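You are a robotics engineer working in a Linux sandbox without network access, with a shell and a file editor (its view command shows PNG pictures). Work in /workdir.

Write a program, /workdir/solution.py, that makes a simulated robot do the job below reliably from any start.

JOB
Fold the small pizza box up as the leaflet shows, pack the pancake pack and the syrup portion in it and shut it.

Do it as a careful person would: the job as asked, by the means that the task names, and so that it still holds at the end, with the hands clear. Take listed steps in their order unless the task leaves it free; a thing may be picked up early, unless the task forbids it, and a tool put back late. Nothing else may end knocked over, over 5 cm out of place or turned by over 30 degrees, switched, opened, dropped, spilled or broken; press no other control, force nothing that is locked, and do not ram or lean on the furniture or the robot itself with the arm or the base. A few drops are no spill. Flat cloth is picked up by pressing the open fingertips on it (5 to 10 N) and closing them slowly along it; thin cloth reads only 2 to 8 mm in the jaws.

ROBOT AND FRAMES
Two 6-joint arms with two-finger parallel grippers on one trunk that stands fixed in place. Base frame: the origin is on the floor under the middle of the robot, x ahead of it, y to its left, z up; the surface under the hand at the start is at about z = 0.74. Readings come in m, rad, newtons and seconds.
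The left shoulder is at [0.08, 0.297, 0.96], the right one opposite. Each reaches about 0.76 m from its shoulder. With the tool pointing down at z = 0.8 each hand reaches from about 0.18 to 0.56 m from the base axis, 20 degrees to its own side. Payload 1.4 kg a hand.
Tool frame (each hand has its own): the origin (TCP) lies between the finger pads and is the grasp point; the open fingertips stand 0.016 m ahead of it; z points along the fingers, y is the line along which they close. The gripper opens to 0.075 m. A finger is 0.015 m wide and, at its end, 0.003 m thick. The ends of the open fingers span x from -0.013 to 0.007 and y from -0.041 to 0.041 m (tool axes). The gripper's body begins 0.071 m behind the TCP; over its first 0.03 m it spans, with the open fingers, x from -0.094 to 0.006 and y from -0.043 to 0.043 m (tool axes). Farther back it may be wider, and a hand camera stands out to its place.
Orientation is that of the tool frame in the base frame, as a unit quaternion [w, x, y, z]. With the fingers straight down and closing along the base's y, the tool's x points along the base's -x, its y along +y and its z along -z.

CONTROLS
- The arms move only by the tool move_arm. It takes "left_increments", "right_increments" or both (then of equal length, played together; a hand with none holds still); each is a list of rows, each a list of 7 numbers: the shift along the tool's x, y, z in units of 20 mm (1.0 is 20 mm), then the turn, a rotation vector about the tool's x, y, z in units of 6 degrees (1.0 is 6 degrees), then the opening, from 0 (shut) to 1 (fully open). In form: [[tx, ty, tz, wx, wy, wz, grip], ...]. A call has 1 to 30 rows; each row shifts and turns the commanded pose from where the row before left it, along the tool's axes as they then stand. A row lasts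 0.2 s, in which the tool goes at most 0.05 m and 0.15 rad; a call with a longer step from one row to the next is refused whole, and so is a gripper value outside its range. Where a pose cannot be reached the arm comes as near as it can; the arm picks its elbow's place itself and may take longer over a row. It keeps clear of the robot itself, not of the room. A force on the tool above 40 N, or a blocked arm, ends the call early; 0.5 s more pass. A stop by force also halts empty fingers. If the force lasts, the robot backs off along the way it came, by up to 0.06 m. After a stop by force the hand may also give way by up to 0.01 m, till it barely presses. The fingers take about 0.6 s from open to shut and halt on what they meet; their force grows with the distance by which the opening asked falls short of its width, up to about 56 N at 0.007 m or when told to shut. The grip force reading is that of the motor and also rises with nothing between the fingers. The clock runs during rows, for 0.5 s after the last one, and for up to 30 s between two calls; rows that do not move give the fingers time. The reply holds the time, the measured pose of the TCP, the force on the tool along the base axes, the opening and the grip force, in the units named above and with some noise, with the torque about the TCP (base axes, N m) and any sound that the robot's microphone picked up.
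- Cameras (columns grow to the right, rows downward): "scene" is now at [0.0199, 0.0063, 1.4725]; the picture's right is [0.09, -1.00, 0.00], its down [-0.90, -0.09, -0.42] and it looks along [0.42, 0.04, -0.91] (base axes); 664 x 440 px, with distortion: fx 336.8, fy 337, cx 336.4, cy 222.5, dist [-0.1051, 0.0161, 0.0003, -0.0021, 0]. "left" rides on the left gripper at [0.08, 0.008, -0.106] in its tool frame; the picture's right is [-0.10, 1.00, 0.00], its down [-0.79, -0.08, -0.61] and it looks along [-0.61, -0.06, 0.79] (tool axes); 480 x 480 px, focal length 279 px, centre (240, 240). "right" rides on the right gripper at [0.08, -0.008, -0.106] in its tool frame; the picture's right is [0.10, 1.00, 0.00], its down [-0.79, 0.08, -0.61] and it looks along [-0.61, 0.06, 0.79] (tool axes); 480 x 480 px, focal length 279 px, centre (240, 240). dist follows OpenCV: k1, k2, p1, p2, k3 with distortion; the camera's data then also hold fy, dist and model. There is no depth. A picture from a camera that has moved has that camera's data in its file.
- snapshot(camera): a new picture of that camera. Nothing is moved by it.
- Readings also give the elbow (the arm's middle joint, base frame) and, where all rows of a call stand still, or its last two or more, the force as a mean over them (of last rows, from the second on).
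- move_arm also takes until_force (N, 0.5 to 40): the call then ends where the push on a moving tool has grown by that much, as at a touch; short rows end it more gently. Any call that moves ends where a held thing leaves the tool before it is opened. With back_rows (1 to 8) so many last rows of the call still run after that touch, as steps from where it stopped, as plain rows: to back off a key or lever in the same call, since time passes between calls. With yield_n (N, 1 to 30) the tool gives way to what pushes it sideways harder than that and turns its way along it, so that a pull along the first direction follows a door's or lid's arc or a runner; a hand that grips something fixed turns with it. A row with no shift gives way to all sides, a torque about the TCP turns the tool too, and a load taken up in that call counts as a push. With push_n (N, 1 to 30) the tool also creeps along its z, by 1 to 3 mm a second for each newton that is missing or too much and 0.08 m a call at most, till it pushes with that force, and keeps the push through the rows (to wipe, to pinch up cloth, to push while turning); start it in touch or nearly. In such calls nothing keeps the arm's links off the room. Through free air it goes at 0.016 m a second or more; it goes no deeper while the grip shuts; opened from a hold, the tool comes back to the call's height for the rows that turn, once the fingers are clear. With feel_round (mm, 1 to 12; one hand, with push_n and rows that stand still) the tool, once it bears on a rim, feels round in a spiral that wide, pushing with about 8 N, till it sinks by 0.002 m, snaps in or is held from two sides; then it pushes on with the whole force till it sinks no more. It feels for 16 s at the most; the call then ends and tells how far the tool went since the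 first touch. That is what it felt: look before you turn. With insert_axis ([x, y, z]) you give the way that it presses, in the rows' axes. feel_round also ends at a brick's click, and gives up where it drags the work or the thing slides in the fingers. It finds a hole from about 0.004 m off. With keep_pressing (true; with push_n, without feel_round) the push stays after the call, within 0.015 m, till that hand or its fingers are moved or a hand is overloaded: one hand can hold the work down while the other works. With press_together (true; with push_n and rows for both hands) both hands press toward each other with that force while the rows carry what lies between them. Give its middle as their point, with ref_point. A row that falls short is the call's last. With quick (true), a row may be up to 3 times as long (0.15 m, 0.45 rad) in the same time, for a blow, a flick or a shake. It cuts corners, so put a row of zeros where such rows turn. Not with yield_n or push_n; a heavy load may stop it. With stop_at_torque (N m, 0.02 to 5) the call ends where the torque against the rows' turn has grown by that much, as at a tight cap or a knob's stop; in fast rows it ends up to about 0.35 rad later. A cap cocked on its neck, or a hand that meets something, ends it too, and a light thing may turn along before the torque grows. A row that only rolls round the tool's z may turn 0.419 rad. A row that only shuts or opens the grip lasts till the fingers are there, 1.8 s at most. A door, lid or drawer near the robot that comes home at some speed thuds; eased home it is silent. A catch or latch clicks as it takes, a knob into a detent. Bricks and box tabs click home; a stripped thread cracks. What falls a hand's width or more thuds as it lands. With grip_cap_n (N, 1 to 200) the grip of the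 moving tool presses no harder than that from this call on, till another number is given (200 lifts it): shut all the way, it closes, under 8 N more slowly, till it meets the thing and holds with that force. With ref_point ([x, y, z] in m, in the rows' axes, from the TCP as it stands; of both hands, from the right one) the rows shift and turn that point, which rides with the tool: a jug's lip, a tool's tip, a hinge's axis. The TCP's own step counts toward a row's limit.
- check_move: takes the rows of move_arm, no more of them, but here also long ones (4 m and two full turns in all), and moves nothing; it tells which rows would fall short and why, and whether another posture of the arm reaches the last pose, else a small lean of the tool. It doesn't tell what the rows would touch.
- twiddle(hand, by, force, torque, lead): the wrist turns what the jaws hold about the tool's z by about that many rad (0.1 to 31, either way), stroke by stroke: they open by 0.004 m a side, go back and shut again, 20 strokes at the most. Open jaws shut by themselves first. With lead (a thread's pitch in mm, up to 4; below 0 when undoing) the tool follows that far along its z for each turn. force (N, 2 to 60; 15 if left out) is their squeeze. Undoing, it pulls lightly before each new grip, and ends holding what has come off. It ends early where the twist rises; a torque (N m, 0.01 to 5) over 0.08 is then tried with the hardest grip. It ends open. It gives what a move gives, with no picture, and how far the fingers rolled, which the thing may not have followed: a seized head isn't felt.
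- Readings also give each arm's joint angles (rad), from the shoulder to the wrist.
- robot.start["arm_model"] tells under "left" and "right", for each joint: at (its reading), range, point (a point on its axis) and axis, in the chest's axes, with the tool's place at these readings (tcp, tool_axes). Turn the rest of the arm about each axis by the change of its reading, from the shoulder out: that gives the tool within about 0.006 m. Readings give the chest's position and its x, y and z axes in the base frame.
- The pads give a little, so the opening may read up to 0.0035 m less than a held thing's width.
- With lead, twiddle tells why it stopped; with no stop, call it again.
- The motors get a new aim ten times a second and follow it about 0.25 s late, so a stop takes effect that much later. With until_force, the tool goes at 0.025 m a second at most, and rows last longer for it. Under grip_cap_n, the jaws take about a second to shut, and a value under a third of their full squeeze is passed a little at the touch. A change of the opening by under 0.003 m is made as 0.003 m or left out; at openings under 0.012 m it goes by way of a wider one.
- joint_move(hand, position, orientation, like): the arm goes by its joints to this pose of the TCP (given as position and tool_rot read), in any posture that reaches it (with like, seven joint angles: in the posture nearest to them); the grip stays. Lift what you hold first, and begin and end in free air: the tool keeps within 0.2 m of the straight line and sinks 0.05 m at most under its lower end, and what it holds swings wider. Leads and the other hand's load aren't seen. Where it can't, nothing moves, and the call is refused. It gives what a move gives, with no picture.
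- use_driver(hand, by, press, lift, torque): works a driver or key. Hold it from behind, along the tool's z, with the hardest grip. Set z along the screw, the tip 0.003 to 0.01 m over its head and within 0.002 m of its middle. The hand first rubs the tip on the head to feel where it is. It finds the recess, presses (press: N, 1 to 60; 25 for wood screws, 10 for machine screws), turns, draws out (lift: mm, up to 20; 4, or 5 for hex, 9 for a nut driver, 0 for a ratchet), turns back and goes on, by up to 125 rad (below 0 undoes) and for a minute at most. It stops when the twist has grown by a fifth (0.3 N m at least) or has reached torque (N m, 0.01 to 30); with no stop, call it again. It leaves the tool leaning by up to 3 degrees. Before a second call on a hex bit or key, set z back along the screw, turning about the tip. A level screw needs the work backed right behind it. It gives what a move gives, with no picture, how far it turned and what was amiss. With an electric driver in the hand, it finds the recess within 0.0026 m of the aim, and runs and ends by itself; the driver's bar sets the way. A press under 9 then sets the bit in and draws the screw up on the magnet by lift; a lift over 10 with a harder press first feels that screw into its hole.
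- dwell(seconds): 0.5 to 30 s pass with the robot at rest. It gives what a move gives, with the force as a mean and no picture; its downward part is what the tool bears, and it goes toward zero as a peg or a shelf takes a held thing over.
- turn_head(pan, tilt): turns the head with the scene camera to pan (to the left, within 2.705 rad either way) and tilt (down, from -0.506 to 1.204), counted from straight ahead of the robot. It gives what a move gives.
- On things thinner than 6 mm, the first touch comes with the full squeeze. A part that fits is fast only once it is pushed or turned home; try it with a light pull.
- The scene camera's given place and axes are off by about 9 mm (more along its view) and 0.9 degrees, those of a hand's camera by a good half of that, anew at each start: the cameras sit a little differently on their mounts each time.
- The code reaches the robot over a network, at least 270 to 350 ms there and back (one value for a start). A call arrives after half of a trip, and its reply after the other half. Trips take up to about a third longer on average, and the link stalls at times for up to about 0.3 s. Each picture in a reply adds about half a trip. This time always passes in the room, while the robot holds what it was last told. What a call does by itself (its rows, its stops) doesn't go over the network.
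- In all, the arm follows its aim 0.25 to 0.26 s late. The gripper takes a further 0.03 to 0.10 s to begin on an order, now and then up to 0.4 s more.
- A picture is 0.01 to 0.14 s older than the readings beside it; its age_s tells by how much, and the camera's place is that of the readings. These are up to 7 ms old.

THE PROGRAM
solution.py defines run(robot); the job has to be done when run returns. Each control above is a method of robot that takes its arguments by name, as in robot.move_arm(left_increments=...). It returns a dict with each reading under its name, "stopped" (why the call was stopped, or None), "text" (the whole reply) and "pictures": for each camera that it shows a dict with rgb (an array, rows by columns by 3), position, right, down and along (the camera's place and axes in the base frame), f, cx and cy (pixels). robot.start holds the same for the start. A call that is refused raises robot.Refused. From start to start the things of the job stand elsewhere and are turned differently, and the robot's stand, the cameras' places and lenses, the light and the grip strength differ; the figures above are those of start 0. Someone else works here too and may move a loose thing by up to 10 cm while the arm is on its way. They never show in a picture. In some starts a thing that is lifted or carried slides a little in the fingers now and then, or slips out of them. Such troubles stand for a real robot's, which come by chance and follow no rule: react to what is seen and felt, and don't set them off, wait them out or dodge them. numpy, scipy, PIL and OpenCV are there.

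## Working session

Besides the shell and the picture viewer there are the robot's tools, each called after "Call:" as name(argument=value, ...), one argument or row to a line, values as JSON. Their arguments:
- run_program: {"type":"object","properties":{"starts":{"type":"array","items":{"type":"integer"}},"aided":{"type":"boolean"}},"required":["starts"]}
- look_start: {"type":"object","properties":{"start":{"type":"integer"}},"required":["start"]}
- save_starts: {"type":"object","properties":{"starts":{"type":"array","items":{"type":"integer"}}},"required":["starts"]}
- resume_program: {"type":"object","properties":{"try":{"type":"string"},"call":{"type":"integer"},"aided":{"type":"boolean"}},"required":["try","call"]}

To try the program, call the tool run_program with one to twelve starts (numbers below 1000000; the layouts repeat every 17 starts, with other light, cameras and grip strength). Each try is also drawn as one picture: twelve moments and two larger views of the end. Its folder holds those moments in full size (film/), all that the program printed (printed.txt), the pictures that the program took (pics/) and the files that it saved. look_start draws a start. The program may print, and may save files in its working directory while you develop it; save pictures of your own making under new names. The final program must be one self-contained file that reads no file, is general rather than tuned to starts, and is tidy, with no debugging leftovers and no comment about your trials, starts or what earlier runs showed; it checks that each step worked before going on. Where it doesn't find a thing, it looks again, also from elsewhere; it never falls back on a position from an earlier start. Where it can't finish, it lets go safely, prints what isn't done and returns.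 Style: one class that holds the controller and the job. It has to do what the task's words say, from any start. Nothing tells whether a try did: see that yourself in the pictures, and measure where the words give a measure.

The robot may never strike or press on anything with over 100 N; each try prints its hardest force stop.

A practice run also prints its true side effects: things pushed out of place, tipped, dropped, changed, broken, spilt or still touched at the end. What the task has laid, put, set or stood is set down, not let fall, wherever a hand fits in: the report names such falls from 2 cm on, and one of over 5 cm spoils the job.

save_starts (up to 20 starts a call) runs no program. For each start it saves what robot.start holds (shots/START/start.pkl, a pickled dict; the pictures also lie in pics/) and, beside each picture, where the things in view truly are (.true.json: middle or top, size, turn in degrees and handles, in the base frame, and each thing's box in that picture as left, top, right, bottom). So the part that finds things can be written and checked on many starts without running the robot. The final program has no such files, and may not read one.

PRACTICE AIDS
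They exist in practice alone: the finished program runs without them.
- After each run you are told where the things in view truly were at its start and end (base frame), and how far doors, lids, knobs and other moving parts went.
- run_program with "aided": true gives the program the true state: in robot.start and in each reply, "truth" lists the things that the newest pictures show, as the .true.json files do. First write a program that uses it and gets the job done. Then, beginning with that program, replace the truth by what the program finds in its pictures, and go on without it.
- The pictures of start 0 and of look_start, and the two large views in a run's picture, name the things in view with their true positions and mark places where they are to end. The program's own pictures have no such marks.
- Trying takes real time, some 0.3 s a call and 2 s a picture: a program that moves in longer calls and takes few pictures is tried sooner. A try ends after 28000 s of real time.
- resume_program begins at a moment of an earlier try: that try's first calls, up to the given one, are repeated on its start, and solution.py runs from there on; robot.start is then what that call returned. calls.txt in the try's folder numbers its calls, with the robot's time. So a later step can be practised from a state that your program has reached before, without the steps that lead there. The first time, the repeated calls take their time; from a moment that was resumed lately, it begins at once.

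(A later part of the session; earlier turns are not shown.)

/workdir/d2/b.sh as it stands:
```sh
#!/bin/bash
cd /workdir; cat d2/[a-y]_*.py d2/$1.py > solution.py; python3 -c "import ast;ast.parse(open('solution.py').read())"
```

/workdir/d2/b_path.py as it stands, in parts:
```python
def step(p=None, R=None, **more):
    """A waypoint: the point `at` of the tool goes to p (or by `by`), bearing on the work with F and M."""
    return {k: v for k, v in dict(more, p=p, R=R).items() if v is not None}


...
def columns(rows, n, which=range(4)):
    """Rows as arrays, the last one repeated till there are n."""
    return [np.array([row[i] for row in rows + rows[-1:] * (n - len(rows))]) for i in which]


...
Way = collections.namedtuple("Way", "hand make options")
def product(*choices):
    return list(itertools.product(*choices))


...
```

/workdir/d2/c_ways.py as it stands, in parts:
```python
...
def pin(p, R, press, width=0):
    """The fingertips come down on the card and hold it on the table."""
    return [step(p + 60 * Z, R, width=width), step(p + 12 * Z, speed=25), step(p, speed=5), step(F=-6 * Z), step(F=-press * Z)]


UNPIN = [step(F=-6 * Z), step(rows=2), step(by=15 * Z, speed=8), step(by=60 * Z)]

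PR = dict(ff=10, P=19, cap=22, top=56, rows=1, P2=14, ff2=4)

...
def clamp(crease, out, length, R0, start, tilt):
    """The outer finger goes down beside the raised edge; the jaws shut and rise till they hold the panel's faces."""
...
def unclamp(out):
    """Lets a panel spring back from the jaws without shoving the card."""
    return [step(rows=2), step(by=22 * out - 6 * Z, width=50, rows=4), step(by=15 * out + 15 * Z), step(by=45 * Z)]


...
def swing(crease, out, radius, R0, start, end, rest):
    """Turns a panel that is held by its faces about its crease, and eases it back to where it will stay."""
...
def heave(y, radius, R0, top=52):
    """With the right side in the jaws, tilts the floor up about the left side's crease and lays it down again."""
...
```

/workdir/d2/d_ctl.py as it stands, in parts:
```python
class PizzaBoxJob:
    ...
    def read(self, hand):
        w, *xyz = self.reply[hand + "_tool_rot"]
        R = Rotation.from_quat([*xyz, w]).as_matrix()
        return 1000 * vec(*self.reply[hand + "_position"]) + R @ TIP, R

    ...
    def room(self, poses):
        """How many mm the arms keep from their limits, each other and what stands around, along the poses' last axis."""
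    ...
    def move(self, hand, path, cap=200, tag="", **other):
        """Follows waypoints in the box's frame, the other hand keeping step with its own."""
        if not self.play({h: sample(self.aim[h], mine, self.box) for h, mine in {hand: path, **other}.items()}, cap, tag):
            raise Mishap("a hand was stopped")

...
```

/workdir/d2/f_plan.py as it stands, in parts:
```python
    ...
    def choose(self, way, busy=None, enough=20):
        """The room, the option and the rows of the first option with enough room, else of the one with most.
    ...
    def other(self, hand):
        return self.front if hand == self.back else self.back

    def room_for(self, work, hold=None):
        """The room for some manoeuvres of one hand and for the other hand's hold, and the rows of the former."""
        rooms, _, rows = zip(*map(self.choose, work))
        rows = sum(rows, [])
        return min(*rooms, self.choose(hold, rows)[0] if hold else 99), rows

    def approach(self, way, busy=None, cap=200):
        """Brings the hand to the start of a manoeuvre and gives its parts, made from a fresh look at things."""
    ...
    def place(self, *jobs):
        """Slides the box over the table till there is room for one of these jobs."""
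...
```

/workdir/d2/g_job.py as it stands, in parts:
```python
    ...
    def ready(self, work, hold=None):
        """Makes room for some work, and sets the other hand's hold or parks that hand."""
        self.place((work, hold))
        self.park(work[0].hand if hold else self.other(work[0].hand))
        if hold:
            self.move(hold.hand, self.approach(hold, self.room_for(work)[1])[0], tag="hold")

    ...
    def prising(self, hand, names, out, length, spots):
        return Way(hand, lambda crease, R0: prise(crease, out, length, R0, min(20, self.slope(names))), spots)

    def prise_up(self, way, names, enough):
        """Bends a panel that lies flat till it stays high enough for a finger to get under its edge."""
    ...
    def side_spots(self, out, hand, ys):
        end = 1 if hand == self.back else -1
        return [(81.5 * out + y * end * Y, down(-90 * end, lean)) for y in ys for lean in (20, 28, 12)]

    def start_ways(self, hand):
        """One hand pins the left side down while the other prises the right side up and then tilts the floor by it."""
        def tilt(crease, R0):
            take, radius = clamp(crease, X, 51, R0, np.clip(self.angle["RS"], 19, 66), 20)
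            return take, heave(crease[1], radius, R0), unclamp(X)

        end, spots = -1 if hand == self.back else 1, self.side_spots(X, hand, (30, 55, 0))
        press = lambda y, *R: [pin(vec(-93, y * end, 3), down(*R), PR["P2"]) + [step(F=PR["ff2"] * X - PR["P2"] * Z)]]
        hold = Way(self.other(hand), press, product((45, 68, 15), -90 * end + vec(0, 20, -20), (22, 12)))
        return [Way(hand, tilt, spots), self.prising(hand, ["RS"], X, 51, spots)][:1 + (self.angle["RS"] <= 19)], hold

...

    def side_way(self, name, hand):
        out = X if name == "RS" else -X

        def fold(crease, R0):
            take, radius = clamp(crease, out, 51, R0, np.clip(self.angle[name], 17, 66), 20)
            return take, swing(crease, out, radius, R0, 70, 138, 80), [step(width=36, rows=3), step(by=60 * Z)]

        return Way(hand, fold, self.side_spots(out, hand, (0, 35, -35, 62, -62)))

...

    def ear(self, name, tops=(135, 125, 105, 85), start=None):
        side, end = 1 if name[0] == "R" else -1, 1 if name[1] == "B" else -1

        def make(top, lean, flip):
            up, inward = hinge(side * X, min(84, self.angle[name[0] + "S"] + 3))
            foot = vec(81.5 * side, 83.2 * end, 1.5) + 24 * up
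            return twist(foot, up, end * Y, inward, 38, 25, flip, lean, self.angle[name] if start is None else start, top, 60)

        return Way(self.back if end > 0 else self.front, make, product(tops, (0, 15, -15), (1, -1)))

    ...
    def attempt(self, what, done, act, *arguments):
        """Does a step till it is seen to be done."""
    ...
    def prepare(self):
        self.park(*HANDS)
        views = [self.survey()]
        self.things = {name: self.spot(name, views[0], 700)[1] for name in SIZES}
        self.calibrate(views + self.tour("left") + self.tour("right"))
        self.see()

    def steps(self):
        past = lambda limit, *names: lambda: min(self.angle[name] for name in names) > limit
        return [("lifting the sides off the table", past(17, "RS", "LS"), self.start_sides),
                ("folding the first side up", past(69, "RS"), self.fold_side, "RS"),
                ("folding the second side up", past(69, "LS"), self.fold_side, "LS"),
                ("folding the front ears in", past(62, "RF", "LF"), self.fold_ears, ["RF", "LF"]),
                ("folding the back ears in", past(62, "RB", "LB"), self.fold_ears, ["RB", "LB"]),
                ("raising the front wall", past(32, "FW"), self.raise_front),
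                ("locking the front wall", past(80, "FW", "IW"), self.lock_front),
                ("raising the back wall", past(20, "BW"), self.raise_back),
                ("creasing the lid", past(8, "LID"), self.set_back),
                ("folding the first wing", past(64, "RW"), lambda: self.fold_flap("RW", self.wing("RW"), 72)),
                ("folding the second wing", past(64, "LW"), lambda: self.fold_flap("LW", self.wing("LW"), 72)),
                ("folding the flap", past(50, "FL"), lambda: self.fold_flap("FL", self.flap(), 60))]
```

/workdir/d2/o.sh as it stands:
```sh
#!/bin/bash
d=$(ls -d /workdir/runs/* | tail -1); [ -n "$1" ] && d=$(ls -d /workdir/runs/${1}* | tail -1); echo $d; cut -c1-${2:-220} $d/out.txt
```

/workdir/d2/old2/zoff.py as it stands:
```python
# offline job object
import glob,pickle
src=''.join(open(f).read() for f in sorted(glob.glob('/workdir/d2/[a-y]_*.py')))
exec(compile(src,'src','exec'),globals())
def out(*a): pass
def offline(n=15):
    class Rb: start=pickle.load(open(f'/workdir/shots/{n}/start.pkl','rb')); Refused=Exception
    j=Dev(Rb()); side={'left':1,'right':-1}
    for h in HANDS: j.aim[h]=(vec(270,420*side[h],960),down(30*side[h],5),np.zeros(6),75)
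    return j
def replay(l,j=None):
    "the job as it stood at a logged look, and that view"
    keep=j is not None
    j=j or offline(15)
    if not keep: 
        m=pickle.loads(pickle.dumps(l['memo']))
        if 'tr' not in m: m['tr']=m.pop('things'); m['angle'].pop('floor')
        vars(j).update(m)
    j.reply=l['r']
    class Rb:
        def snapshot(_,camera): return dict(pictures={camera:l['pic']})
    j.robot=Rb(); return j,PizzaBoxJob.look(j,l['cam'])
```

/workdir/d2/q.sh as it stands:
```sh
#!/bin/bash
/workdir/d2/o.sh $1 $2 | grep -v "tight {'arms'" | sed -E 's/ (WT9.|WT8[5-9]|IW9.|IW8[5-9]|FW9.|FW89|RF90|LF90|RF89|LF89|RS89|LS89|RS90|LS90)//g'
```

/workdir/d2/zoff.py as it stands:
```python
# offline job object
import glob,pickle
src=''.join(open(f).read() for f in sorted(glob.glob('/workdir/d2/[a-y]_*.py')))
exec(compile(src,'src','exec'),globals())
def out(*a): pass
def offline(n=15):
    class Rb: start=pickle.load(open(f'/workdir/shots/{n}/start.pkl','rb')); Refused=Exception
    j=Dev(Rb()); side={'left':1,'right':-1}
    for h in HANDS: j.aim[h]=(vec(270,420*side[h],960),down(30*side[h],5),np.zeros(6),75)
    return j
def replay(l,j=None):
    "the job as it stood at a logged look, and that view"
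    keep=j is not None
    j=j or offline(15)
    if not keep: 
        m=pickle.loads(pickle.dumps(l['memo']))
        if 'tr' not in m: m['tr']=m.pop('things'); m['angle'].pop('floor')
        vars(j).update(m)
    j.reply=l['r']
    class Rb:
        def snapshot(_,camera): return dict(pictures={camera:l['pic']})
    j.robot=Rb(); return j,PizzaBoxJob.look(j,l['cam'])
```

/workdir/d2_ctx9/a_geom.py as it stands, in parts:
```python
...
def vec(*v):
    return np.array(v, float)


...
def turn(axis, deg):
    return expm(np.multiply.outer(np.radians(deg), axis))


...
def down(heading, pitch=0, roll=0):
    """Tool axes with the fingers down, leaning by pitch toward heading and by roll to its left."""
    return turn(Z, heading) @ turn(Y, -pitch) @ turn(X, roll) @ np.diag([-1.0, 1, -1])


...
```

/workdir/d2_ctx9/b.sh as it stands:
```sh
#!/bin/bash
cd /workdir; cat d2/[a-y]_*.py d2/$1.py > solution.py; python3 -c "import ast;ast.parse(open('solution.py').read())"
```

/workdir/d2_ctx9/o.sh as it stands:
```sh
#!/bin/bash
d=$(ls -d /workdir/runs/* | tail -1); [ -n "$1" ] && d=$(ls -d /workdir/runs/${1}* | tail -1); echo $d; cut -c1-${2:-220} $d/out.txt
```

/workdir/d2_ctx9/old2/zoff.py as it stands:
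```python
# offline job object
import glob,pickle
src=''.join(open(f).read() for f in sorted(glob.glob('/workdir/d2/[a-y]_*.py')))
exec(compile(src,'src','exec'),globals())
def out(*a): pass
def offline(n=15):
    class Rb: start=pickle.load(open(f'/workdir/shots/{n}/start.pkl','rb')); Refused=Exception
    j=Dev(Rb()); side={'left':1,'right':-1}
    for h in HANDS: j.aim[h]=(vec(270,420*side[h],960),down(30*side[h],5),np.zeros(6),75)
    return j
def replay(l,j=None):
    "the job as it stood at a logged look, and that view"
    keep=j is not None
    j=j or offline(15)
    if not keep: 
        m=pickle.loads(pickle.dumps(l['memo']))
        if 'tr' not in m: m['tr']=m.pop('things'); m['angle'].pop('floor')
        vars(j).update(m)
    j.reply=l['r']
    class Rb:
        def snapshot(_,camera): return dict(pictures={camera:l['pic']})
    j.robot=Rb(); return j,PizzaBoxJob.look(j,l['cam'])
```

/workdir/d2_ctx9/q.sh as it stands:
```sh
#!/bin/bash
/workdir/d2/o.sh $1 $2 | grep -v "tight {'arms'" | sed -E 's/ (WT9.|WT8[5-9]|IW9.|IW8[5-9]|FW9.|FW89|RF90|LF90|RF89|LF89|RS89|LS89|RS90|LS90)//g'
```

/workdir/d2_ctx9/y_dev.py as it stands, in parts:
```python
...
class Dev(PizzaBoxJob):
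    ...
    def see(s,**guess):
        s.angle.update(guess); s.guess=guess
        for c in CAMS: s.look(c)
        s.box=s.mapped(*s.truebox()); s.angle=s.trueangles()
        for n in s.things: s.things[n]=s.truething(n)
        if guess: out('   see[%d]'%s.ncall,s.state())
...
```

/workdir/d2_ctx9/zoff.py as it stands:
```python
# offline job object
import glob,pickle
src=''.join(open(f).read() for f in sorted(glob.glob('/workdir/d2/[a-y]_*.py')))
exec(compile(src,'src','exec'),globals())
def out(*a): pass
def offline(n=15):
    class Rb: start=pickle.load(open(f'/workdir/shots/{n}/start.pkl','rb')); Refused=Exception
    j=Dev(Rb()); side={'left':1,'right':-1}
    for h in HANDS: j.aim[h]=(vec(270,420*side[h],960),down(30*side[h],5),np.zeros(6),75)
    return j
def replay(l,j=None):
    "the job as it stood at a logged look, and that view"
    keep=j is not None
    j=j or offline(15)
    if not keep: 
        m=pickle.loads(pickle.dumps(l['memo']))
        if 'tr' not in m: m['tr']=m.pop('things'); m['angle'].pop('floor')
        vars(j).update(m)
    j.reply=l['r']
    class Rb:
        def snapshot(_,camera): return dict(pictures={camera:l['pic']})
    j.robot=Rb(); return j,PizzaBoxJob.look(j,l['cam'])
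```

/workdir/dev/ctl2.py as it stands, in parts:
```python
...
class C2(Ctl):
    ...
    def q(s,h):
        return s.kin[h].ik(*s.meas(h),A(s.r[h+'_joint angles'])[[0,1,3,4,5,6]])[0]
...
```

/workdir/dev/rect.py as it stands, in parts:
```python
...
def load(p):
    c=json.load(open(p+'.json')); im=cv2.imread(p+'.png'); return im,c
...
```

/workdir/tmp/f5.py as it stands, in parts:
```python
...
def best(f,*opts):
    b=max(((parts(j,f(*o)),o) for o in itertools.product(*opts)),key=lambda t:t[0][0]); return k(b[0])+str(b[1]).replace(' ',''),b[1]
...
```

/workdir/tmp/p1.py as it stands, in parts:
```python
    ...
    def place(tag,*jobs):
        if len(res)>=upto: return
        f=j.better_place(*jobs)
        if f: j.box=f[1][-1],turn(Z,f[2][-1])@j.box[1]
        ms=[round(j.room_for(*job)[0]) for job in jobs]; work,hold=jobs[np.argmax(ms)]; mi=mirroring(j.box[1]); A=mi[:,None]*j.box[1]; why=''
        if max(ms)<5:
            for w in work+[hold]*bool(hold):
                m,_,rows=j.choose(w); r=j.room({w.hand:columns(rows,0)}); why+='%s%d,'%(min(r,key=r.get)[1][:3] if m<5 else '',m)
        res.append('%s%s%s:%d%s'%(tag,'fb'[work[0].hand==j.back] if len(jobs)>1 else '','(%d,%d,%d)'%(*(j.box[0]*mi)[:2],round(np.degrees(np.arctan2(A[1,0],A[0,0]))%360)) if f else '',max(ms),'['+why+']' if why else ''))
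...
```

```bash
cd /workdir; cat tmp/o1 | tail -3; cat > tmp/p4.py <<'E'
import sys
exec(open('/workdir/d2/zoff.py').read())
L=pickle.load(open('/workdir/tmp/layouts.pkl','rb')); j=offline(15); vars(j).update(L[15]); j.things={}; j.edge=(vec(100,0,740),X); j.leaflet=(vec(2000,0,0),np.eye(3),vec(1,1,1))
exec(sys.argv[1] if len(sys.argv)>1 else '')
for yaw in (150,180,210):
  for x in (380,420,460,500):
    o='%d %d: '%(yaw,x)
    for y in (-30,50,130):
        j.box=vec(x,y,740),turn(Z,yaw); best=None
        for h in (j.front,j.back):
            work,hold=j.start_ways(h); t=j.room_for(work,hold)[0]; why=''
            for w in work+[hold]:
                m,_,rows=j.choose(w); r=j.room({w.hand:columns(rows,0)}); why+='%s%d,'%(min(r,key=r.get)[1][:3] if m<12 else '',min(m,20))
            if best is None or t>best[0]: best=t,'%s%d[%s]'%('fb'[h==j.back],min(t,20),why)
        o+='%-30s'%best[1]
    print(o)
E
python3 tmp/p4.py
```

```text
10 stf(395,68,154):-4[35,joi-4,35,] RSb:21 LSb:46 4s
13 stf:4[pla4,18,43,] RSb:-3[pla-3,] LSb:49 4s
16 stf(408,187,151):-10[joi0,joi-9,32,] RSb:13 LSb(448,112,143):28 7s
150 380: b-28[pla0,20,19,]             f-1[20,joi-1,20,]             f-8[20,13,20,]                
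150 420: b-26[20,20,rea-26,]           f-31[20,joi-31,20,]           f-31[20,joi-5,20,]            
150 460: b-128[20,20,rea-128,]         b-36[20,20,rea-15,]           f-34[20,joi-34,20,]           
150 500: b-231[20,20,rea-231,]         b-122[20,17,rea-122,]         b-51[rea11,str-6,rea-42,]     
180 380: b-9[pla2,13,20,]              b-13[pla2,16,20,]             b2[pla2,14,20,]               
180 420: f16[20,20,20,]                f-1[20,20,20,]                b-47[20,rea-47,20,]           
180 460: f11[20,joi11,20,]             f-48[20,14,rea-48,]           b-152[rea0,rea-152,20,]       
180 500: f-75[20,joi-42,rea-75,]       f-155[20,joi-25,rea-155,]     b-259[rea-91,rea-259,20,]     
210 380: f-34[pla0,for9,20,]           f-44[pla0,for9,rea-44,]       f-180[pla0,for8,rea-180,]     
210 420: f-42[20,20,rea-28,]           f-145[20,20,rea-145,]         f-274[20,20,rea-274,]         
210 460: f-134[20,20,rea-134,]         f-248[20,20,rea-248,]         f-371[20,20,rea-371,]         
210 500: f-241[20,20,rea-241,]         f-350[20,20,rea-350,]         f-470[20,20,rea-470,]         
```

```bash
cd /workdir; python3 - <<'E'
def sub(f,a,b,new,keep_end=True):
    s=open(f).read(); i=s.index(a); k=s.index(b,i) if b else len(s); open(f,'w').write(s[:i]+new+s[k:])
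D='/workdir/d2/'
sub(D+'g_job.py','    def start_ways(','    def side_way(','''    def either(self, job):
        """Makes ready for a job with whichever hand has more room for it, and gives that work and hold."""
        jobs = [job(hand) for hand in (self.back, self.front)]
        self.place(*jobs)
        work, hold = max(jobs, key=lambda job: min(20, self.room_for(*job)[0]))
        self.ready(work, hold)
        return work, hold

    def edge_job(self, hand):
        return [self.prising(hand, ["RS"], X, 51, self.side_spots(X, hand, (0, 35, -35, 62)))], None

    def lift_edge(self):
        self.prise_up(self.either(self.edge_job)[0][0], ["RS"], 19)

    def heave_job(self, hand):
        """One hand pins the left side down while the other tilts the floor up by the right side."""
        def tilt(crease, R0):
            take, radius = clamp(crease, X, 51, R0, np.clip(self.angle["RS"], 19, 66), 20)
            return take, heave(crease[1], radius, R0), unclamp(X)

        end = -1 if hand == self.back else 1
        press = lambda y, swing, pitch: [pin(vec(-93, y * end, 3), down(-(90 + swing) * end, pitch), 13)]
        return [Way(hand, tilt, self.side_spots(X, hand, (55, 25)))], Way(self.other(hand), press, product((70, 40), (0, 20, 40), (20, 8)))

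    def heave_side(self):
        (way,), hold = self.either(self.heave_job)
        take, tilt, leave = self.approach(way)
        self.take(way.hand, take)
        self.move(way.hand, tilt[:15], tag="tilt")
        self.move(way.hand, tilt[15:] + leave)
        self.move(hold.hand, UNPIN[:2] + [step(by=-45 * X + 30 * Z, speed=12), step(by=45 * Z)])
        self.see(RS=max(37, self.angle["RS"]), LS=24)

''')
sub(D+'g_job.py','    def side_way(','    def ear(self','''    def side_job(self, name, hand):
        out = X if name == "RS" else -X

        def fold(crease, R0):
            take, radius = clamp(crease, out, 51, R0, np.clip(self.angle[name], 17, 66), 20)
            return take, swing(crease, out, radius, R0, 70, 138, 80), [step(width=36, rows=3), step(by=60 * Z)]

        return [Way(hand, fold, self.side_spots(out, hand, (0, 35, -35, 62, -62)))], None

    def fold_side(self, name):
        (way,), _ = self.either(lambda hand: self.side_job(name, hand))
        take, fold, leave = self.approach(way)
        self.take(way.hand, take)
        self.move(way.hand, fold[:len(fold) // 2 + 2], tag="fold")
        self.move(way.hand, fold[len(fold) // 2 + 2:] + leave)
        self.see(**{name: 76})

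''')
s=open(D+'g_job.py').read()
s=s.replace('''[("lifting the sides off the table", past(17, "RS", "LS"), self.start_sides),''','''[("lifting the first side off the table", past(19, "RS"), self.lift_edge),
                ("lifting the second side off the table", past(17, "LS"), self.heave_side),''')
open(D+'g_job.py','w').write(s)
sub(D+'c_ways.py','PR = dict(','\n','PR = dict(ff=9, P=23, cap=22, top=56, rows=1)')
s=open('tmp/p4.py').read().replace("j.start_ways(h)","job(h)").replace("work+[hold]","work+[hold]*bool(hold)").replace("(-30,50,130)","(-50,10,70,130)").replace('%-30s','%-24s').replace("(380,420,460,500)","XS")
open('tmp/p4.py','w').write(s)
E
python3 tmp/p4.py "job=j.edge_job;XS=(380,420,460,500)"; python3 tmp/p4.py "job=j.heave_job;j.angle['RS']=25;XS=(350,390,430)"
```

```text
150 380: b20[20,]                b20[20,]                b16[16,]                f12[12,]                
150 420: b20[20,]                b20[20,]                b20[20,]                b10[str10,]             
150 460: b20[20,]                b20[20,]                b16[16,]                b-2[str-2,]             
150 500: b20[20,]                b17[17,]                b8[str8,]               b-25[str-25,]           
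180 380: b10[joi10,]             b10[joi10,]             b5[for5,]               b-4[str-4,]             
180 420: f12[12,]                f19[19,]                f20[20,]                f20[20,]                
180 460: f-9[str-9,]             f0[str0,]               f9[str9,]               f9[joi9,]               
180 500: f-50[rea-50,]           f-35[joi-35,]           f-23[joi-23,]           f-22[joi-22,]           
210 380: f16[16,]                f20[20,]                f20[20,]                f19[19,]                
210 420: f20[20,]                f20[20,]                f20[20,]                f20[20,]                
210 460: f20[20,]                f20[20,]                f20[20,]                f20[20,]                
210 500: f20[20,]                f20[20,]                f20[20,]                f20[20,]                
150 350: f20[20,20,]             f20[20,20,]             f20[20,20,]             f3[pla3,20,]            
150 390: f20[20,20,]             f20[20,20,]             f20[20,20,]             f20[20,20,]             
150 430: f20[20,20,]             f20[20,20,]             f20[20,20,]             f20[20,20,]             
180 350: f-21[pla-21,20,]        f-21[pla-21,20,]        f-21[pla-21,20,]        f-21[pla-21,20,]        
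180 390: f13[13,20,]             f13[13,20,]             f13[13,20,]             b13[13,20,]             
180 430: b20[20,20,]             b20[20,20,]             b20[20,20,]             b20[20,20,]             
210 350: b20[20,20,]             b20[20,20,]             b20[20,20,]             b19[19,20,]             
210 390: b20[20,20,]             b20[20,20,]             b12[12,20,]             b-28[joi-28,20,]        
210 430: b12[12,20,]             b-3[joi-3,20,]          b-34[joi-34,20,]        b-108[rea-108,20,]      
```

```bash
cd /workdir; cat > d2/e1.py <<'E'
def experiment(j):
    j.prepare()
    for s in j.steps()[:4]: j.attempt(*s)
E
d2/b.sh e1; cat > d2/r.sh <<'E'
#!/bin/bash
# all starts of the newest (or given) run, filtered: r.sh [run] [width] [grep -v pattern]
n=${1:-$(ls /workdir/runs | tail -1 | cut -c1-3)}
for d in /workdir/runs/${n}_*; do /workdir/d2/q.sh $(basename $d) ${2:-170} | grep -Ev "${3:-^zzz}"; done
E
chmod +x d2/r.sh; sed -i 's#d=$(ls -d /workdir/runs/${1}\* | tail -1)#d=$(ls -d /workdir/runs/${1} /workdir/runs/${1}* 2>/dev/null | head -1)#' d2/o.sh; cat d2/o.sh
```

```text
#!/bin/bash
d=$(ls -d /workdir/runs/* | tail -1); [ -n "$1" ] && d=$(ls -d /workdir/runs/${1} /workdir/runs/${1}* 2>/dev/null | head -1); echo $d; cut -c1-${2:-220} $d/out.txt
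```

Call:
run_program(
  starts=[11,2,3,1],
  aided=true,
)

```text
start 11: the program ran to its end; ended at 466 s after 213 calls; force stops 3, the hardest at 40 N; side effects: none; picture: runs/089_start11/film.png
truly, at the start (base frame, m): small pizza box middle [0.362, -0.01, 0.741], turned 14.0 degrees; pancake pack middle [0.491, 0.346, 0.751], turned 150.0 degrees; small pizza box inside top [0.361, -0.008, 0.743], turned 14.0 degrees; syrup portion middle [0.427, -0.378, 0.749], turned 17.0 degrees; small pizza box inner wall middle [0.404, -0.174, 0.741], turned to -0.0 degrees (shut 90.0, open 0.0); small pizza box lid middle [0.307, 0.202, 0.741], turned to 0.0 degrees (shut 90.0, open 0.0); small pizza box wall top middle [0.397, -0.147, 0.741], turned to -0.0 degrees (shut 90.0, open 0.0); small pizza box right lid wing middle [0.4, 0.23, 0.741], turned to 0.0 degrees (shut 90.0, open 0.0); small pizza box left front ear middle [0.286, -0.145, 0.741], turned to -0.0 degrees (shut 90.0, open 0.0); small pizza box front wall middle [0.39, -0.119, 0.741], turned to -0.0 degrees (shut 90.0, open 0.0); small pizza box back wall middle [0.334, 0.099, 0.741], turned to -0.0 degrees (shut 90.0, open 0.0); small pizza box right back ear middle [0.438, 0.125, 0.741], turned to 0.0 degrees (shut 90.0, open 0.0); small pizza box left lid wing middle [0.213, 0.182, 0.741], turned to 0.0 degrees (shut 90.0, open 0.0); small pizza box lid flap middle [0.282, 0.302, 0.741], turned to 0.0 degrees (shut 90.0, open 0.0); small pizza box left back ear middle [0.23, 0.072, 0.741], turned to 0.0 degrees (shut 90.0, open 0.0); small pizza box right front ear middle [0.493, -0.092, 0.741], turned to -0.0 degrees (shut 90.0, open 0.0)
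truly, at the end (base frame, m): pancake pack middle [0.521, 0.379, 0.751], turned 156.0 degrees; syrup portion middle [0.427, -0.378, 0.749], turned 17.0 degrees; small pizza box lid flap middle [0.354, 0.316, 0.747], turned to 0.0 degrees (shut 90.0, open 0.0); small pizza box left lid wing middle [0.294, 0.191, 0.745], turned to 0.1 degrees (shut 90.0, open 0.0); small pizza box lid middle [0.386, 0.219, 0.745], turned to -0.5 degrees (shut 90.0, open 0.0); small pizza box right lid wing middle [0.477, 0.253, 0.747], turned to 5.7 degrees (shut 90.0, open 0.0); small pizza box back wall middle [0.421, 0.118, 0.742], turned to 1.6 degrees (shut 90.0, open 0.0); small pizza box right back ear middle [0.521, 0.151, 0.749], turned to 1.1 degrees (shut 90.0, open 0.0); small pizza box inner wall middle [0.511, -0.149, 0.742], turned to -1.0 degrees (shut 90.0, open 0.0)
truly, parts that move: small pizza box inner wall turns from 90 (shut) to 0 (open) degrees: -0 at the start, -3 to -0 on the way, -1 at the end; small pizza box lid turns from 90 (shut) to 0 (open) degrees: 0 at the start, -0.5 to 14.1 on the way, -0.5 at the end; small pizza box wall top turns from 90 (shut) to 0 (open) degrees: -0 at the start, -4.1 to -0 on the way, -1 at the end; small pizza box right lid wing turns from 90 (shut) to 0 (open) degrees: 0 at the start, 0 to 15.5 on the way, 5.7 at the end; small pizza box left front ear turns from 90 (shut) to 0 (open) degrees: -0 at the start, -0.7 to 0.7 on the way, -0.7 at the end; small pizza box front wall turns from 90 (shut) to 0 (open) degrees: -0 at the start, -0 to 1.8 on the way, 1 at the end; small pizza box back wall turns from 90 (shut) to 0 (open) degrees: -0 at the start, -0.5 to 18.4 on the way, 1.6 at the end; small pizza box right back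 ear turns from 90 (shut) to 0 (open) degrees: 0 at the start, 0 to 2 on the way, 1.1 at the end
lifting the first side off the table: a hand was stopped
lifting the first side off the table: a hand was stopped
lifting the first side off the table: a hand was stopped
lifting the second side off the table: a hand was stopped

start 2: the program ran to its end; ended at 342 s after 164 calls; force stops 4, the hardest at 40 N; side effects: none; picture: runs/089_start2/film.png
truly, at the start (base frame, m): small pizza box middle [0.497, 0.111, 0.741], turned -168.0 degrees; pancake pack middle [0.481, 0.466, 0.751], turned -114.0 degrees; small pizza box inside top [0.497, 0.109, 0.743], turned -168.0 degrees; syrup portion middle [0.405, -0.284, 0.749], turned -136.0 degrees; small pizza box right front ear middle [0.369, 0.199, 0.741], turned to -0.0 degrees (shut 90.0, open 0.0); small pizza box wall top middle [0.468, 0.249, 0.741], turned to -0.0 degrees (shut 90.0, open 0.0); small pizza box inner wall middle [0.462, 0.277, 0.741], turned to -0.0 degrees (shut 90.0, open 0.0); small pizza box front wall middle [0.474, 0.221, 0.741], turned to -0.0 degrees (shut 90.0, open 0.0); small pizza box right side middle [0.392, 0.089, 0.741], turned to -0.0 degrees (shut 90.0, open 0.0); small pizza box left front ear middle [0.579, 0.243, 0.741], turned to -0.0 degrees (shut 90.0, open 0.0); small pizza box right back ear middle [0.415, -0.02, 0.741], turned to 0.0 degrees (shut 90.0, open 0.0); small pizza box left side middle [0.602, 0.132, 0.741], turned to -0.0 degrees (shut 90.0, open 0.0); small pizza box back wall middle [0.519, 0.001, 0.741], turned to -0.0 degrees (shut 90.0, open 0.0); small pizza box lid flap middle [0.562, -0.204, 0.741], turned to 0.0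 degrees (shut 90.0, open 0.0); small pizza box right lid wing middle [0.447, -0.127, 0.741], turned to 0.0 degrees (shut 90.0, open 0.0); small pizza box left back ear middle [0.624, 0.023, 0.741], turned to 0.0 degrees (shut 90.0, open 0.0)
truly, at the end (base frame, m): small pizza box middle [0.472, 0.122, 0.742], turned -173.0 degrees; pancake pack middle [0.481, 0.466, 0.751], turned -114.0 degrees; syrup portion middle [0.405, -0.284, 0.749], turned -136.0 degrees; small pizza box right front ear middle [0.351, 0.219, 0.742], turned to 0.8 degrees (shut 90.0, open 0.0); small pizza box inner wall middle [0.45, 0.29, 0.742], turned to -0.1 degrees (shut 90.0, open 0.0); small pizza box wall top middle [0.454, 0.262, 0.742], turned to -0.1 degrees (shut 90.0, open 0.0); small pizza box front wall middle [0.458, 0.233, 0.742], turned to 0.1 degrees (shut 90.0, open 0.0); small pizza box lid flap middle [0.514, -0.197, 0.742], turned to 0.0 degrees (shut 90.0, open 0.0); small pizza box right lid wing middle [0.405, -0.112, 0.742], turned to 0.3 degrees (shut 90.0, open 0.0); small pizza box left front ear middle [0.564, 0.247, 0.742], turned to 0.2 degrees (shut 90.0, open 0.0)
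truly, parts that move: small pizza box right front ear turns from 90 (shut) to 0 (open) degrees: -0 at the start, -0 to 0.8 on the way, 0.8 at the end; small pizza box wall top turns from 90 (shut) to 0 (open) degrees: -0 at the start, -0.1 to -0 on the way, -0.1 at the end; small pizza box inner wall turns from 90 (shut) to 0 (open) degrees: -0 at the start, -0.1 to -0 on the way, -0.1 at the end; small pizza box front wall turns from 90 (shut) to 0 (open) degrees: -0 at the start, -0 to 0.3 on the way, 0.1 at the end; small pizza box right side turns from 90 (shut) to 0 (open) degrees: -0 at the start, -0 to 1.4 on the way, 0.1 at the end; small pizza box left front ear turns from 90 (shut) to 0 (open) degrees: -0 at the start, -0 to 0.3 on the way, 0.2 at the end; small pizza box right back ear turns from 90 (shut) to 0 (open) degrees: 0 at the start, 0 to 0.4 on the way, 0.3 at the end; small pizza box left side turns from 90 (shut) to 0 (open) degrees: -0 at the start, -0 to 0.3 on the way, 0.3 at the end
lifting the first side off the table: a hand was stopped
lifting the first side off the table: a hand was stopped
lifting the first side off the table: a hand was stopped
lifting the first side off the table: a hand was stopped

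start 3: the program ran to its end; ended at 470 s after 195 calls; force stops 1, the hardest at 40 N; side effects: none; picture: runs/089_start3/film.png
truly, at the start (base frame, m): small pizza box middle [0.497, 0.045, 0.741], turned -149.0 degrees; pancake pack middle [0.475, 0.456, 0.751], turned 162.0 degrees; small pizza box inside top [0.498, 0.043, 0.743], turned -149.0 degrees; syrup portion middle [0.409, -0.278, 0.749], turned 78.0 degrees; small pizza box right side middle [0.405, -0.011, 0.741], turned to -0.0 degrees (shut 90.0, open 0.0); small pizza box right back ear middle [0.463, -0.106, 0.741], turned to 0.0 degrees (shut 90.0, open 0.0); small pizza box right front ear middle [0.347, 0.085, 0.741], turned to -0.0 degrees (shut 90.0, open 0.0); small pizza box right lid wing middle [0.529, -0.196, 0.741], turned to 0.0 degrees (shut 90.0, open 0.0); small pizza box back wall middle [0.555, -0.052, 0.741], turned to -0.0 degrees (shut 90.0, open 0.0); small pizza box front wall middle [0.439, 0.141, 0.741], turned to -0.0 degrees (shut 90.0, open 0.0); small pizza box wall top middle [0.424, 0.165, 0.741], turned to -0.0 degrees (shut 90.0, open 0.0); small pizza box lid middle [0.61, -0.143, 0.741], turned to 0.0 degrees (shut 90.0, open 0.0); small pizza box inner wall middle [0.409, 0.19, 0.741], turned to -0.0 degrees (shut 90.0, open 0.0); small pizza box left side middle [0.588, 0.1, 0.741], turned to -0.0 degrees (shut 90.0, open 0.0); small pizza box left back ear middle [0.646, 0.004, 0.741], turned to 0.0 degrees (shut 90.0, open 0.0); small pizza box left front ear middle [0.53, 0.196, 0.741], turned to -0.0 degrees (shut 90.0, open 0.0)
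truly, at the end (base frame, m): small pizza box middle [0.49, 0.078, 0.742], turned -179.0 degrees; small pizza box inside top [0.49, 0.076, 0.743], turned -179.0 degrees; syrup portion middle [0.409, -0.278, 0.749], turned 78.0 degrees; small pizza box lid flap middle [0.497, -0.244, 0.741], turned to -0.0 degrees (shut 90.0, open 0.0); small pizza box right lid wing middle [0.398, -0.147, 0.742], turned to 0.2 degrees (shut 90.0, open 0.0); small pizza box wall top middle [0.486, 0.219, 0.742], turned to -0.1 degrees (shut 90.0, open 0.0); small pizza box front wall middle [0.487, 0.19, 0.742], turned to 0.8 degrees (shut 90.0, open 0.0); small pizza box lid middle [0.494, -0.142, 0.741], turned to 0.0 degrees (shut 90.0, open 0.0)
truly, parts that move: small pizza box right side turns from 90 (shut) to 0 (open) degrees: -0 at the start, -0 to 68.3 on the way, 36.5 at the end; small pizza box right back ear turns from 90 (shut) to 0 (open) degrees: 0 at the start, 0 to 0.3 on the way, 0.1 at the end; small pizza box right front ear turns from 90 (shut) to 0 (open) degrees: -0 at the start, -1.5 to 0.3 on the way, -1.5 at the end; small pizza box right lid wing turns from 90 (shut) to 0 (open) degrees: 0 at the start, 0 to 0.2 on the way, 0.2 at the end; small pizza box back wall turns from 90 (shut) to 0 (open) degrees: -0 at the start, -0.1 to 12.5 on the way, -0 at the end; small pizza box front wall turns from 90 (shut) to 0 (open) degrees: -0 at the start, -0 to 3.8 on the way, 0.8 at the end; small pizza box wall top turns from 90 (shut) to 0 (open) degrees: -0 at the start, -0.1 to -0 on the way, -0.1 at the end; small pizza box lid turns from 90 (shut) to 0 (open) degrees: 0 at the start, -0.1 to 5.6 on the way, 0 at the end
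lifting the first side off the table: a hand was stopped

start 1: the program ran to its end; ended at 347 s after 150 calls; force stops 1, the hardest at 40 N; side effects: none; picture: runs/089_start1/film.png
truly, at the start (base frame, m): small pizza box middle [0.297, -0.009, 0.741], turned -164.0 degrees; pancake pack middle [0.425, 0.231, 0.751], turned 146.0 degrees; small pizza box inside top [0.297, -0.011, 0.743], turned -164.0 degrees; syrup portion middle [0.314, -0.401, 0.749], turned -133.0 degrees; small pizza box front wall middle [0.265, 0.099, 0.741], turned to -0.0 degrees (shut 90.0, open 0.0); small pizza box left front ear middle [0.368, 0.129, 0.741], turned to -0.0 degrees (shut 90.0, open 0.0); small pizza box wall top middle [0.257, 0.126, 0.741], turned to -0.0 degrees (shut 90.0, open 0.0); small pizza box left side middle [0.4, 0.021, 0.741], turned to -0.0 degrees (shut 90.0, open 0.0); small pizza box inner wall middle [0.249, 0.154, 0.741], turned to 0.0 degrees (shut 90.0, open 0.0); small pizza box back wall middle [0.328, -0.117, 0.741], turned to -0.0 degrees (shut 90.0, open 0.0); small pizza box right back ear middle [0.225, -0.146, 0.741], turned to 0.0 degrees (shut 90.0, open 0.0); small pizza box lid middle [0.358, -0.22, 0.741], turned to 0.0 degrees (shut 90.0, open 0.0); small pizza box right lid wing middle [0.266, -0.25, 0.741], turned to 0.0 degrees (shut 90.0, open 0.0); small pizza box right side middle [0.194, -0.039, 0.741], turned to 0.0 degrees (shut 90.0, open 0.0); small pizza box left back ear middle [0.431, -0.087, 0.741], turned to 0.0 degrees (shut 90.0, open 0.0); small pizza box left lid wing middle [0.452, -0.196, 0.741], turned to 0.0 degrees (shut 90.0, open 0.0)
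truly, at the end (base frame, m): small pizza box middle [0.373, -0.017, 0.742], turned -170.0 degrees; small pizza box inside top [0.374, -0.019, 0.743], turned -170.0 degrees; syrup portion middle [0.314, -0.401, 0.749], turned -133.0 degrees; small pizza box right lid wing middle [0.318, -0.254, 0.742], turned to 0.1 degrees (shut 90.0, open 0.0); small pizza box lid flap middle [0.431, -0.334, 0.741], turned to -0.0 degrees (shut 90.0, open 0.0); small pizza box lid middle [0.413, -0.233, 0.741], turned to 0.0 degrees (shut 90.0, open 0.0); small pizza box right back ear middle [0.293, -0.145, 0.757], turned to 0.2 degrees (shut 90.0, open 0.0); small pizza box wall top middle [0.348, 0.122, 0.742], turned to -0.2 degrees (shut 90.0, open 0.0); small pizza box left lid wing middle [0.509, -0.219, 0.742], turned to 1.4 degrees (shut 90.0, open 0.0); small pizza box back wall middle [0.394, -0.128, 0.742], turned to -0.0 degrees (shut 90.0, open 0.0); small pizza box front wall middle [0.353, 0.093, 0.742], turned to 0.9 degrees (shut 90.0, open 0.0); small pizza box left front ear middle [0.457, 0.113, 0.749], turned to 1.3 degrees (shut 90.0, open 0.0); small pizza box right side middle [0.273, -0.036, 0.757], turned to 36.7 degrees (shut 90.0, open 0.0)
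truly, parts that move: small pizza box front wall turns from 90 (shut) to 0 (open) degrees: -0 at the start, -0 to 2.6 on the way, 0.9 at the end; small pizza box left front ear turns from 90 (shut) to 0 (open) degrees: -0 at the start, -0 to 3.5 on the way, 1.3 at the end; small pizza box wall top turns from 90 (shut) to 0 (open) degrees: -0 at the start, -0.2 to -0 on the way, -0.2 at the end; small pizza box left side turns from 90 (shut) to 0 (open) degrees: -0 at the start, -0 to 52.2 on the way, 16.3 at the end; small pizza box inner wall turns from 90 (shut) to 0 (open) degrees: 0 at the start, -0.1 to 0 on the way, -0.1 at the end; small pizza box back wall turns from 90 (shut) to 0 (open) degrees: -0 at the start, -0 to 9.3 on the way, -0 at the end; small pizza box right back ear turns from 90 (shut) to 0 (open) degrees: 0 at the start, 0 to 0.3 on the way, 0.2 at the end; small pizza box lid turns from 90 (shut) to 0 (open) degrees: 0 at the start, -0.2 to 4.4 on the way, 0 at the end
lifting the first side off the table: a hand was stopped
```

```bash
cd /workdir; d2/r.sh "" 140 "^nip|^take|^drag|=="
```

```text
/workdir/runs/089_start1
gauge [11 1 0] chi2 0.8 19
  # place -20 -> 5 cost 15 [3 0 0]
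slide[51] r[-2 27 5] e[-2 -3 2] F[-3 0 -5] w60/0 | box[341 -6] y-166   
  # choose 8
roll[62] l[73 40 17] e[-16 5 -6] F[-3 2 -20] w46/18 r[1 4 0] | box[364 -5] y-166 RS43  
   see[66] box[364 -5] y-166 RS16
roll[69] l[104 34 2] e[13 -1 -17] F[0 -1 -2] w56/0 r[0 39 0] | box[363 -5] y-166 RS18  stopped in row 2 (left hand): the force on the tool p
  # MISHAP a hand was stopped
  tight {'r joints': 4}
  tight {'r joints': 4}
hold[83] l[-93 -73 4] e[0 -3 1] F[-2 1 -14] | box[379 -15] y-166 RS38  
tilt[89] r[14 52 161] e[-4 -3 2] F[0 1 1] w3/10 | box[410 -5] y-169 t52 z0.812 RS38 LS49 LF3 FW3 BW8 LID3  
   see[94] box[378 -16] y-166 RS37 LS14
hold[100] l[-94 -70 4] e[-1 0 1] F[0 1 -13] | box[379 -16] y-166 t8 z0.752 RS37 LS8 BW2  
tilt[106] r[8 56 156] e[-11 1 -3] F[-1 2 3] w2/53 r[1 4 1] | box[413 -6] y-170 t55 z0.815 RS33 LS52 LF3 FW3 BW9 LID4  
   see[111] box[377 -16] y-167 RS36 LS16
hold[117] l[-94 -72 3] e[-1 -2 0] F[-1 1 -13] | box[378 -16] y-167 t9 z0.755 RS36 LS9 BW3  
tilt[123] r[8 56 158] e[-11 1 -1] F[-1 0 4] w2/54 r[1 3 0] | box[413 -7] y-171 t55 z0.816 RS33 LS51 LF3 BW8 LID4  
   see[128] box[375 -17] y-168 RS36 LS16
hold[134] l[-96 -70 4] e[-3 0 1] F[-1 0 -12] | box[377 -17] y-168 t9 z0.755 RS36 LS9 BW3  
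tilt[140] r[8 56 157] e[-11 1 -2] F[-1 2 3] w2/54 r[0 3 1] | box[412 -8] y-172 t55 z0.817 RS33 LS50 LF4 BW7 LID3  
   see[145] box[373 -17] y-170 RS37 LS16
UNFINISHED lifting the second side off the table
END robot 323 s, real 215 s, cpu 24 s, calls 145
/workdir/runs/089_start11
gauge [-2 4 0] chi2 0.5 18
  # place 8 -> 20 cost 0 [1 0 0]
slide[49] l[0 35 3] e[0 5 0] F[-3 -1 -2] w60/0 | box[374 -10] y15   
roll[59] l[90 -33 4] e[0 2 -19] F[-1 -1 0] w53/0 r[-1 -43 0] | box[389 -2] y16   stopped in row 4 (left hand): the force on the tool passed 
  # MISHAP a hand was stopped
roll[74] l[55 2 -2] e[-35 2 -24] F[3 1 -13] r[1 -9 -2] | box[419 13] y18   
   see[78] box[419 13] y18 
roll[81] l[107 -1 3] e[17 -1 -20] F[0 0 0] w52/0 r[0 -46 0] | box[416 12] y18   stopped in row 2 (left hand): the force on the tool passed i
  # MISHAP a hand was stopped
roll[96] l[103 0 2] e[13 0 -21] F[0 -3 0] w62/0 r[0 -46 0] | box[434 22] y20   stopped in row 2 (left hand): the force on the tool passed it
  # MISHAP a hand was stopped
roll[111] l[81 38 15] e[-9 3 -7] F[-2 3 -20] w44/21 r[0 -3 -1] | box[466 37] y20 RS44  
   see[115] box[466 37] y20 RS17
roll[121] l[84 2 12] e[-7 2 -7] F[-3 1 -19] w44/18 r[-1 -3 -1] | box[475 43] y20 RS56  
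   see[125] box[475 43] y20 RS24
hold[130] l[-94 75 1] e[-1 5 -2] F[1 2 -11] | box[475 43] y20 RS24  
tilt[136] r[21 -59 155] e[3 -4 -5] F[-8 2 3] w2/54 | box[502 53] y21 t48 z0.808 LS41 RS45 RB3 BW4 LID14 LW16  
   see[141] box[477 45] y21 t3 z0.745 LS4 RS34 LW6
  # place 4 -> 20 cost 5 [-2 -1 -1]
slide[148] l[98 15 23] e[6 5 -6] F[0 -1 -1] w2/54 | box[426 24] y13 t2 z0.744 LS11 RS69 LW6  
   see[152] box[444 28] y15 LS11 RS38 LW6
hold[157] l[-95 72 1] e[-2 2 -2] F[2 1 -12] | box[445 28] y15 t8 z0.753 LS8 RS38 LW6  
tilt[163] r[11 -59 150] e[-8 -4 -9] F[-3 2 3] w2/54 | box[478 37] y13 t54 z0.817 LS46 RS37 LB2 BW17 LID8 LW12  
   see[168] box[441 29] y13 LS16 RS37 LW6
hold[174] l[-96 74 1] e[-3 4 -2] F[2 1 -11] | box[444 29] y13 t13 z0.76 LS13 RS37 BW3 LW6  
tilt[180] r[8 -58 150] e[-11 -3 -8] F[1 -1 3] w3/7 | box[478 37] y12 t55 z0.819 LS47 RS36 BW18 LID7 LW11  
   see[185] box[439 30] y12 LS17 RS37 BW2 LW6
hold[191] r[-95 -73 -1] e[-2 -3 -4] F[2 -1 -14] | box[441 30] y12 t14 z0.761 LS14 RS37 BW3 LW6  
tilt[197] l[9 52 152] e[-9 -3 -7] F[-1 2 4] w2/54 | box[472 37] y15 t54 z0.813 LS51 RS35 LF2 WT-4 IW-3 BW12 LID4 LW6  
  tight {'r reach': -107}
[199] r[-114 -66 17] e[23 3 -61] F[-1 0 -1] | box[439 24] y17 LS15 RS37 LID4 LW6 [('right hand out of reach, ', "row 6 (row 6: the arm can't
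  # MISHAP a hand was stopped
  tight {'r reach': -20}
  tight {'r reach': -28}
  tight {'r reach': 2}
UNFINISHED lifting the second side off the table
END robot 451 s, real 280 s, cpu 30 s, calls 208
/workdir/runs/089_start2
gauge [2 -2 0] chi2 0.5 17
  # place 2 -> 20 cost 1 [-3  0  0]
slide[47] l[0 -29 3] e[0 1 0] F[2 -1 -5] w60/0 | box[462 112] y-166   
roll[57] l[61 -62 3] e[-29 0 -20] F[-2 1 -17] r[2 8 -1] | box[471 112] y-167   
   see[61] box[471 112] y-167 
roll[64] l[57 -63 4] e[-33 -1 -19] F[-2 1 -17] r[1 9 0] | box[485 112] y-168   
   see[68] box[484 112] y-168 
roll[71] l[60 -65 4] e[-30 -3 -18] F[-2 1 -18] w4/0 r[1 8 0] | box[495 112] y-169   
   see[75] box[495 112] y-169 
  # choose -6
  tight {'l joints': -6}
roll[78] l[101 -62 6] e[11 0 -17] F[-1 1 -2] w60/0 r[0 46 1] | box[500 111] y-169   stopped in row 3 (left hand): the force on the tool pass
  # MISHAP a hand was stopped
  # place -61 -> 20 cost 2 [-5  1  0]
slide[93] l[-2 -25 4] e[-2 5 1] F[3 -1 -6] w60/0 | box[460 128] y-168   
roll[103] l[103 -61 6] e[13 1 -17] F[0 -1 -1] w62/0 r[0 45 1] | box[462 127] y-168   stopped in row 3 (left hand): the force on the tool pas
  # MISHAP a hand was stopped
  # place 2 -> 20 cost 1 [-3  0  0]
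slide[118] l[-3 -28 4] e[-3 2 1] F[3 -1 -5] w60/0 | box[442 126] y-169   
roll[128] l[101 -63 7] e[12 -1 -16] F[1 -1 -1] w58/0 r[-1 44 1] | box[445 126] y-169   stopped in row 3 (left hand): the force on the tool p
  # MISHAP a hand was stopped
roll[143] l[59 -64 3] e[-30 -2 -20] F[-2 2 -16] r[1 8 -1] | box[454 124] y-170   
   see[147] box[454 124] y-170 
roll[150] l[94 -61 9] e[5 1 -14] F[0 0 0] w55/0 r[0 43 0] | box[465 123] y-171   stopped in row 4 (left hand): the force on the tool passed 
  # MISHAP a hand was stopped
UNFINISHED lifting the first side off the table
END robot 327 s, real 202 s, cpu 27 s, calls 159
/workdir/runs/089_start3
gauge [0 -4 0] chi2 0.5 16
roll[45] l[64 -33 10] e[-26 2 -12] F[1 -1 0] r[2 5 0] | box[511 53] y-149   stopped in row 9 (left hand): the force on the tool passed its l
  # MISHAP a hand was stopped
roll[60] l[66 -64 8] e[-24 -2 -15] F[1 -2 -18] w19/0 r[1 5 -1] | box[525 60] y-150 RS7  
   see[64] box[525 60] y-150 RS7
roll[67] l[79 -62 19] e[-10 0 -4] F[-5 2 -21] w46/20 r[0 3 0] | box[538 67] y-151 RS53  
   see[71] box[538 67] y-151 RS20
  # place -231 -> 20 cost 2 [-4  1 -2]
slide[78] r[99 7 29] e[5 -3 -5] F[0 -1 -2] w7/13 | box[465 93] y-167 RS52  
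   see[82] box[475 93] y-168 RS27
  # place 11 -> 20 cost 0 [ 0 -1  0]
slide[88] r[90 9 29] e[-1 -1 0] F[2 2 -2] w6/13 | box[486 70] y-169 RS54  
   see[92] box[494 71] y-170 RS29
  # place 5 -> 20 cost 0 [-1  0  0]
slide[98] r[85 6 32] e[-7 -4 4] F[2 0 -3] w2/53 | box[483 74] y-170 RS68  
   see[102] box[496 75] y-171 RS35
  # place 2 -> 20 cost 0 [-1  0  0]
slide[108] r[85 6 34] e[-7 -4 5] F[2 0 -4] w2/28 | box[487 78] y-171 RS66  
   see[112] box[498 78] y-171 RS36
  # place -7 -> 20 cost 0 [-1  0  0]
slide[118] r[93 9 26] e[2 -1 -2] F[1 -1 -3] w4/10 | box[479 77] y-172 RS65  
   see[122] box[491 78] y-173 RS37
hold[128] l[-91 -73 1] e[2 -3 -2] F[-1 0 -12] | box[491 78] y-173 RS37  
tilt[134] r[17 52 159] e[-2 -3 0] F[-3 1 2] w2/52 | box[522 81] y-173 t50 z0.807 RS40 LS49 FW2 BW12 LID6  
  tight {'l reach': -100}
   see[139] box[493 77] y-173 RS38 LS12
  tight {'l reach': -100}
hold[145] l[-96 -71 1] e[-3 -1 -2] F[-3 2 -12] | box[493 77] y-173 t6 z0.75 RS38 LS6  
tilt[151] r[7 47 159] e[-11 -8 0] F[-5 -1 3] w3/10 r[-1 3 1] | box[528 83] y-178 t55 z0.816 RS34 LS52 LF5 FW4 BW6 LID3  
  tight {'l reach': -107}
   see[156] box[494 77] y-175 RS36 LS17
  tight {'l reach': -107}
hold[162] l[-96 -71 1] e[-3 -1 -2] F[2 0 -13] | box[495 77] y-175 t10 z0.755 RS36 LS10 BW3  
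tilt[168] r[9 48 156] e[-10 -7 -3] F[-5 0 4] w2/52 r[0 3 1] | box[529 82] y-179 t55 z0.816 RS33 LS52 LF4 FW3 BW7 LID3  
  tight {'l reach': -82}
   see[173] box[491 77] y-177 RS37 LS17
  tight {'l reach': -82}
hold[179] l[-94 -71 1] e[-1 -1 -2] F[0 0 -13] | box[492 77] y-177 t9 z0.755 RS37 LS9 BW3  
tilt[185] r[9 50 154] e[-9 -5 -5] F[-1 1 4] w2/52 | box[526 80] y180 t55 z0.816 RS34 LS50 LF3 BW9 LID5  
  tight {'l reach': -87}
   see[190] box[490 78] y-179 RS36 LS17
UNFINISHED lifting the second side off the table
END robot 448 s, real 300 s, cpu 39 s, calls 190
```

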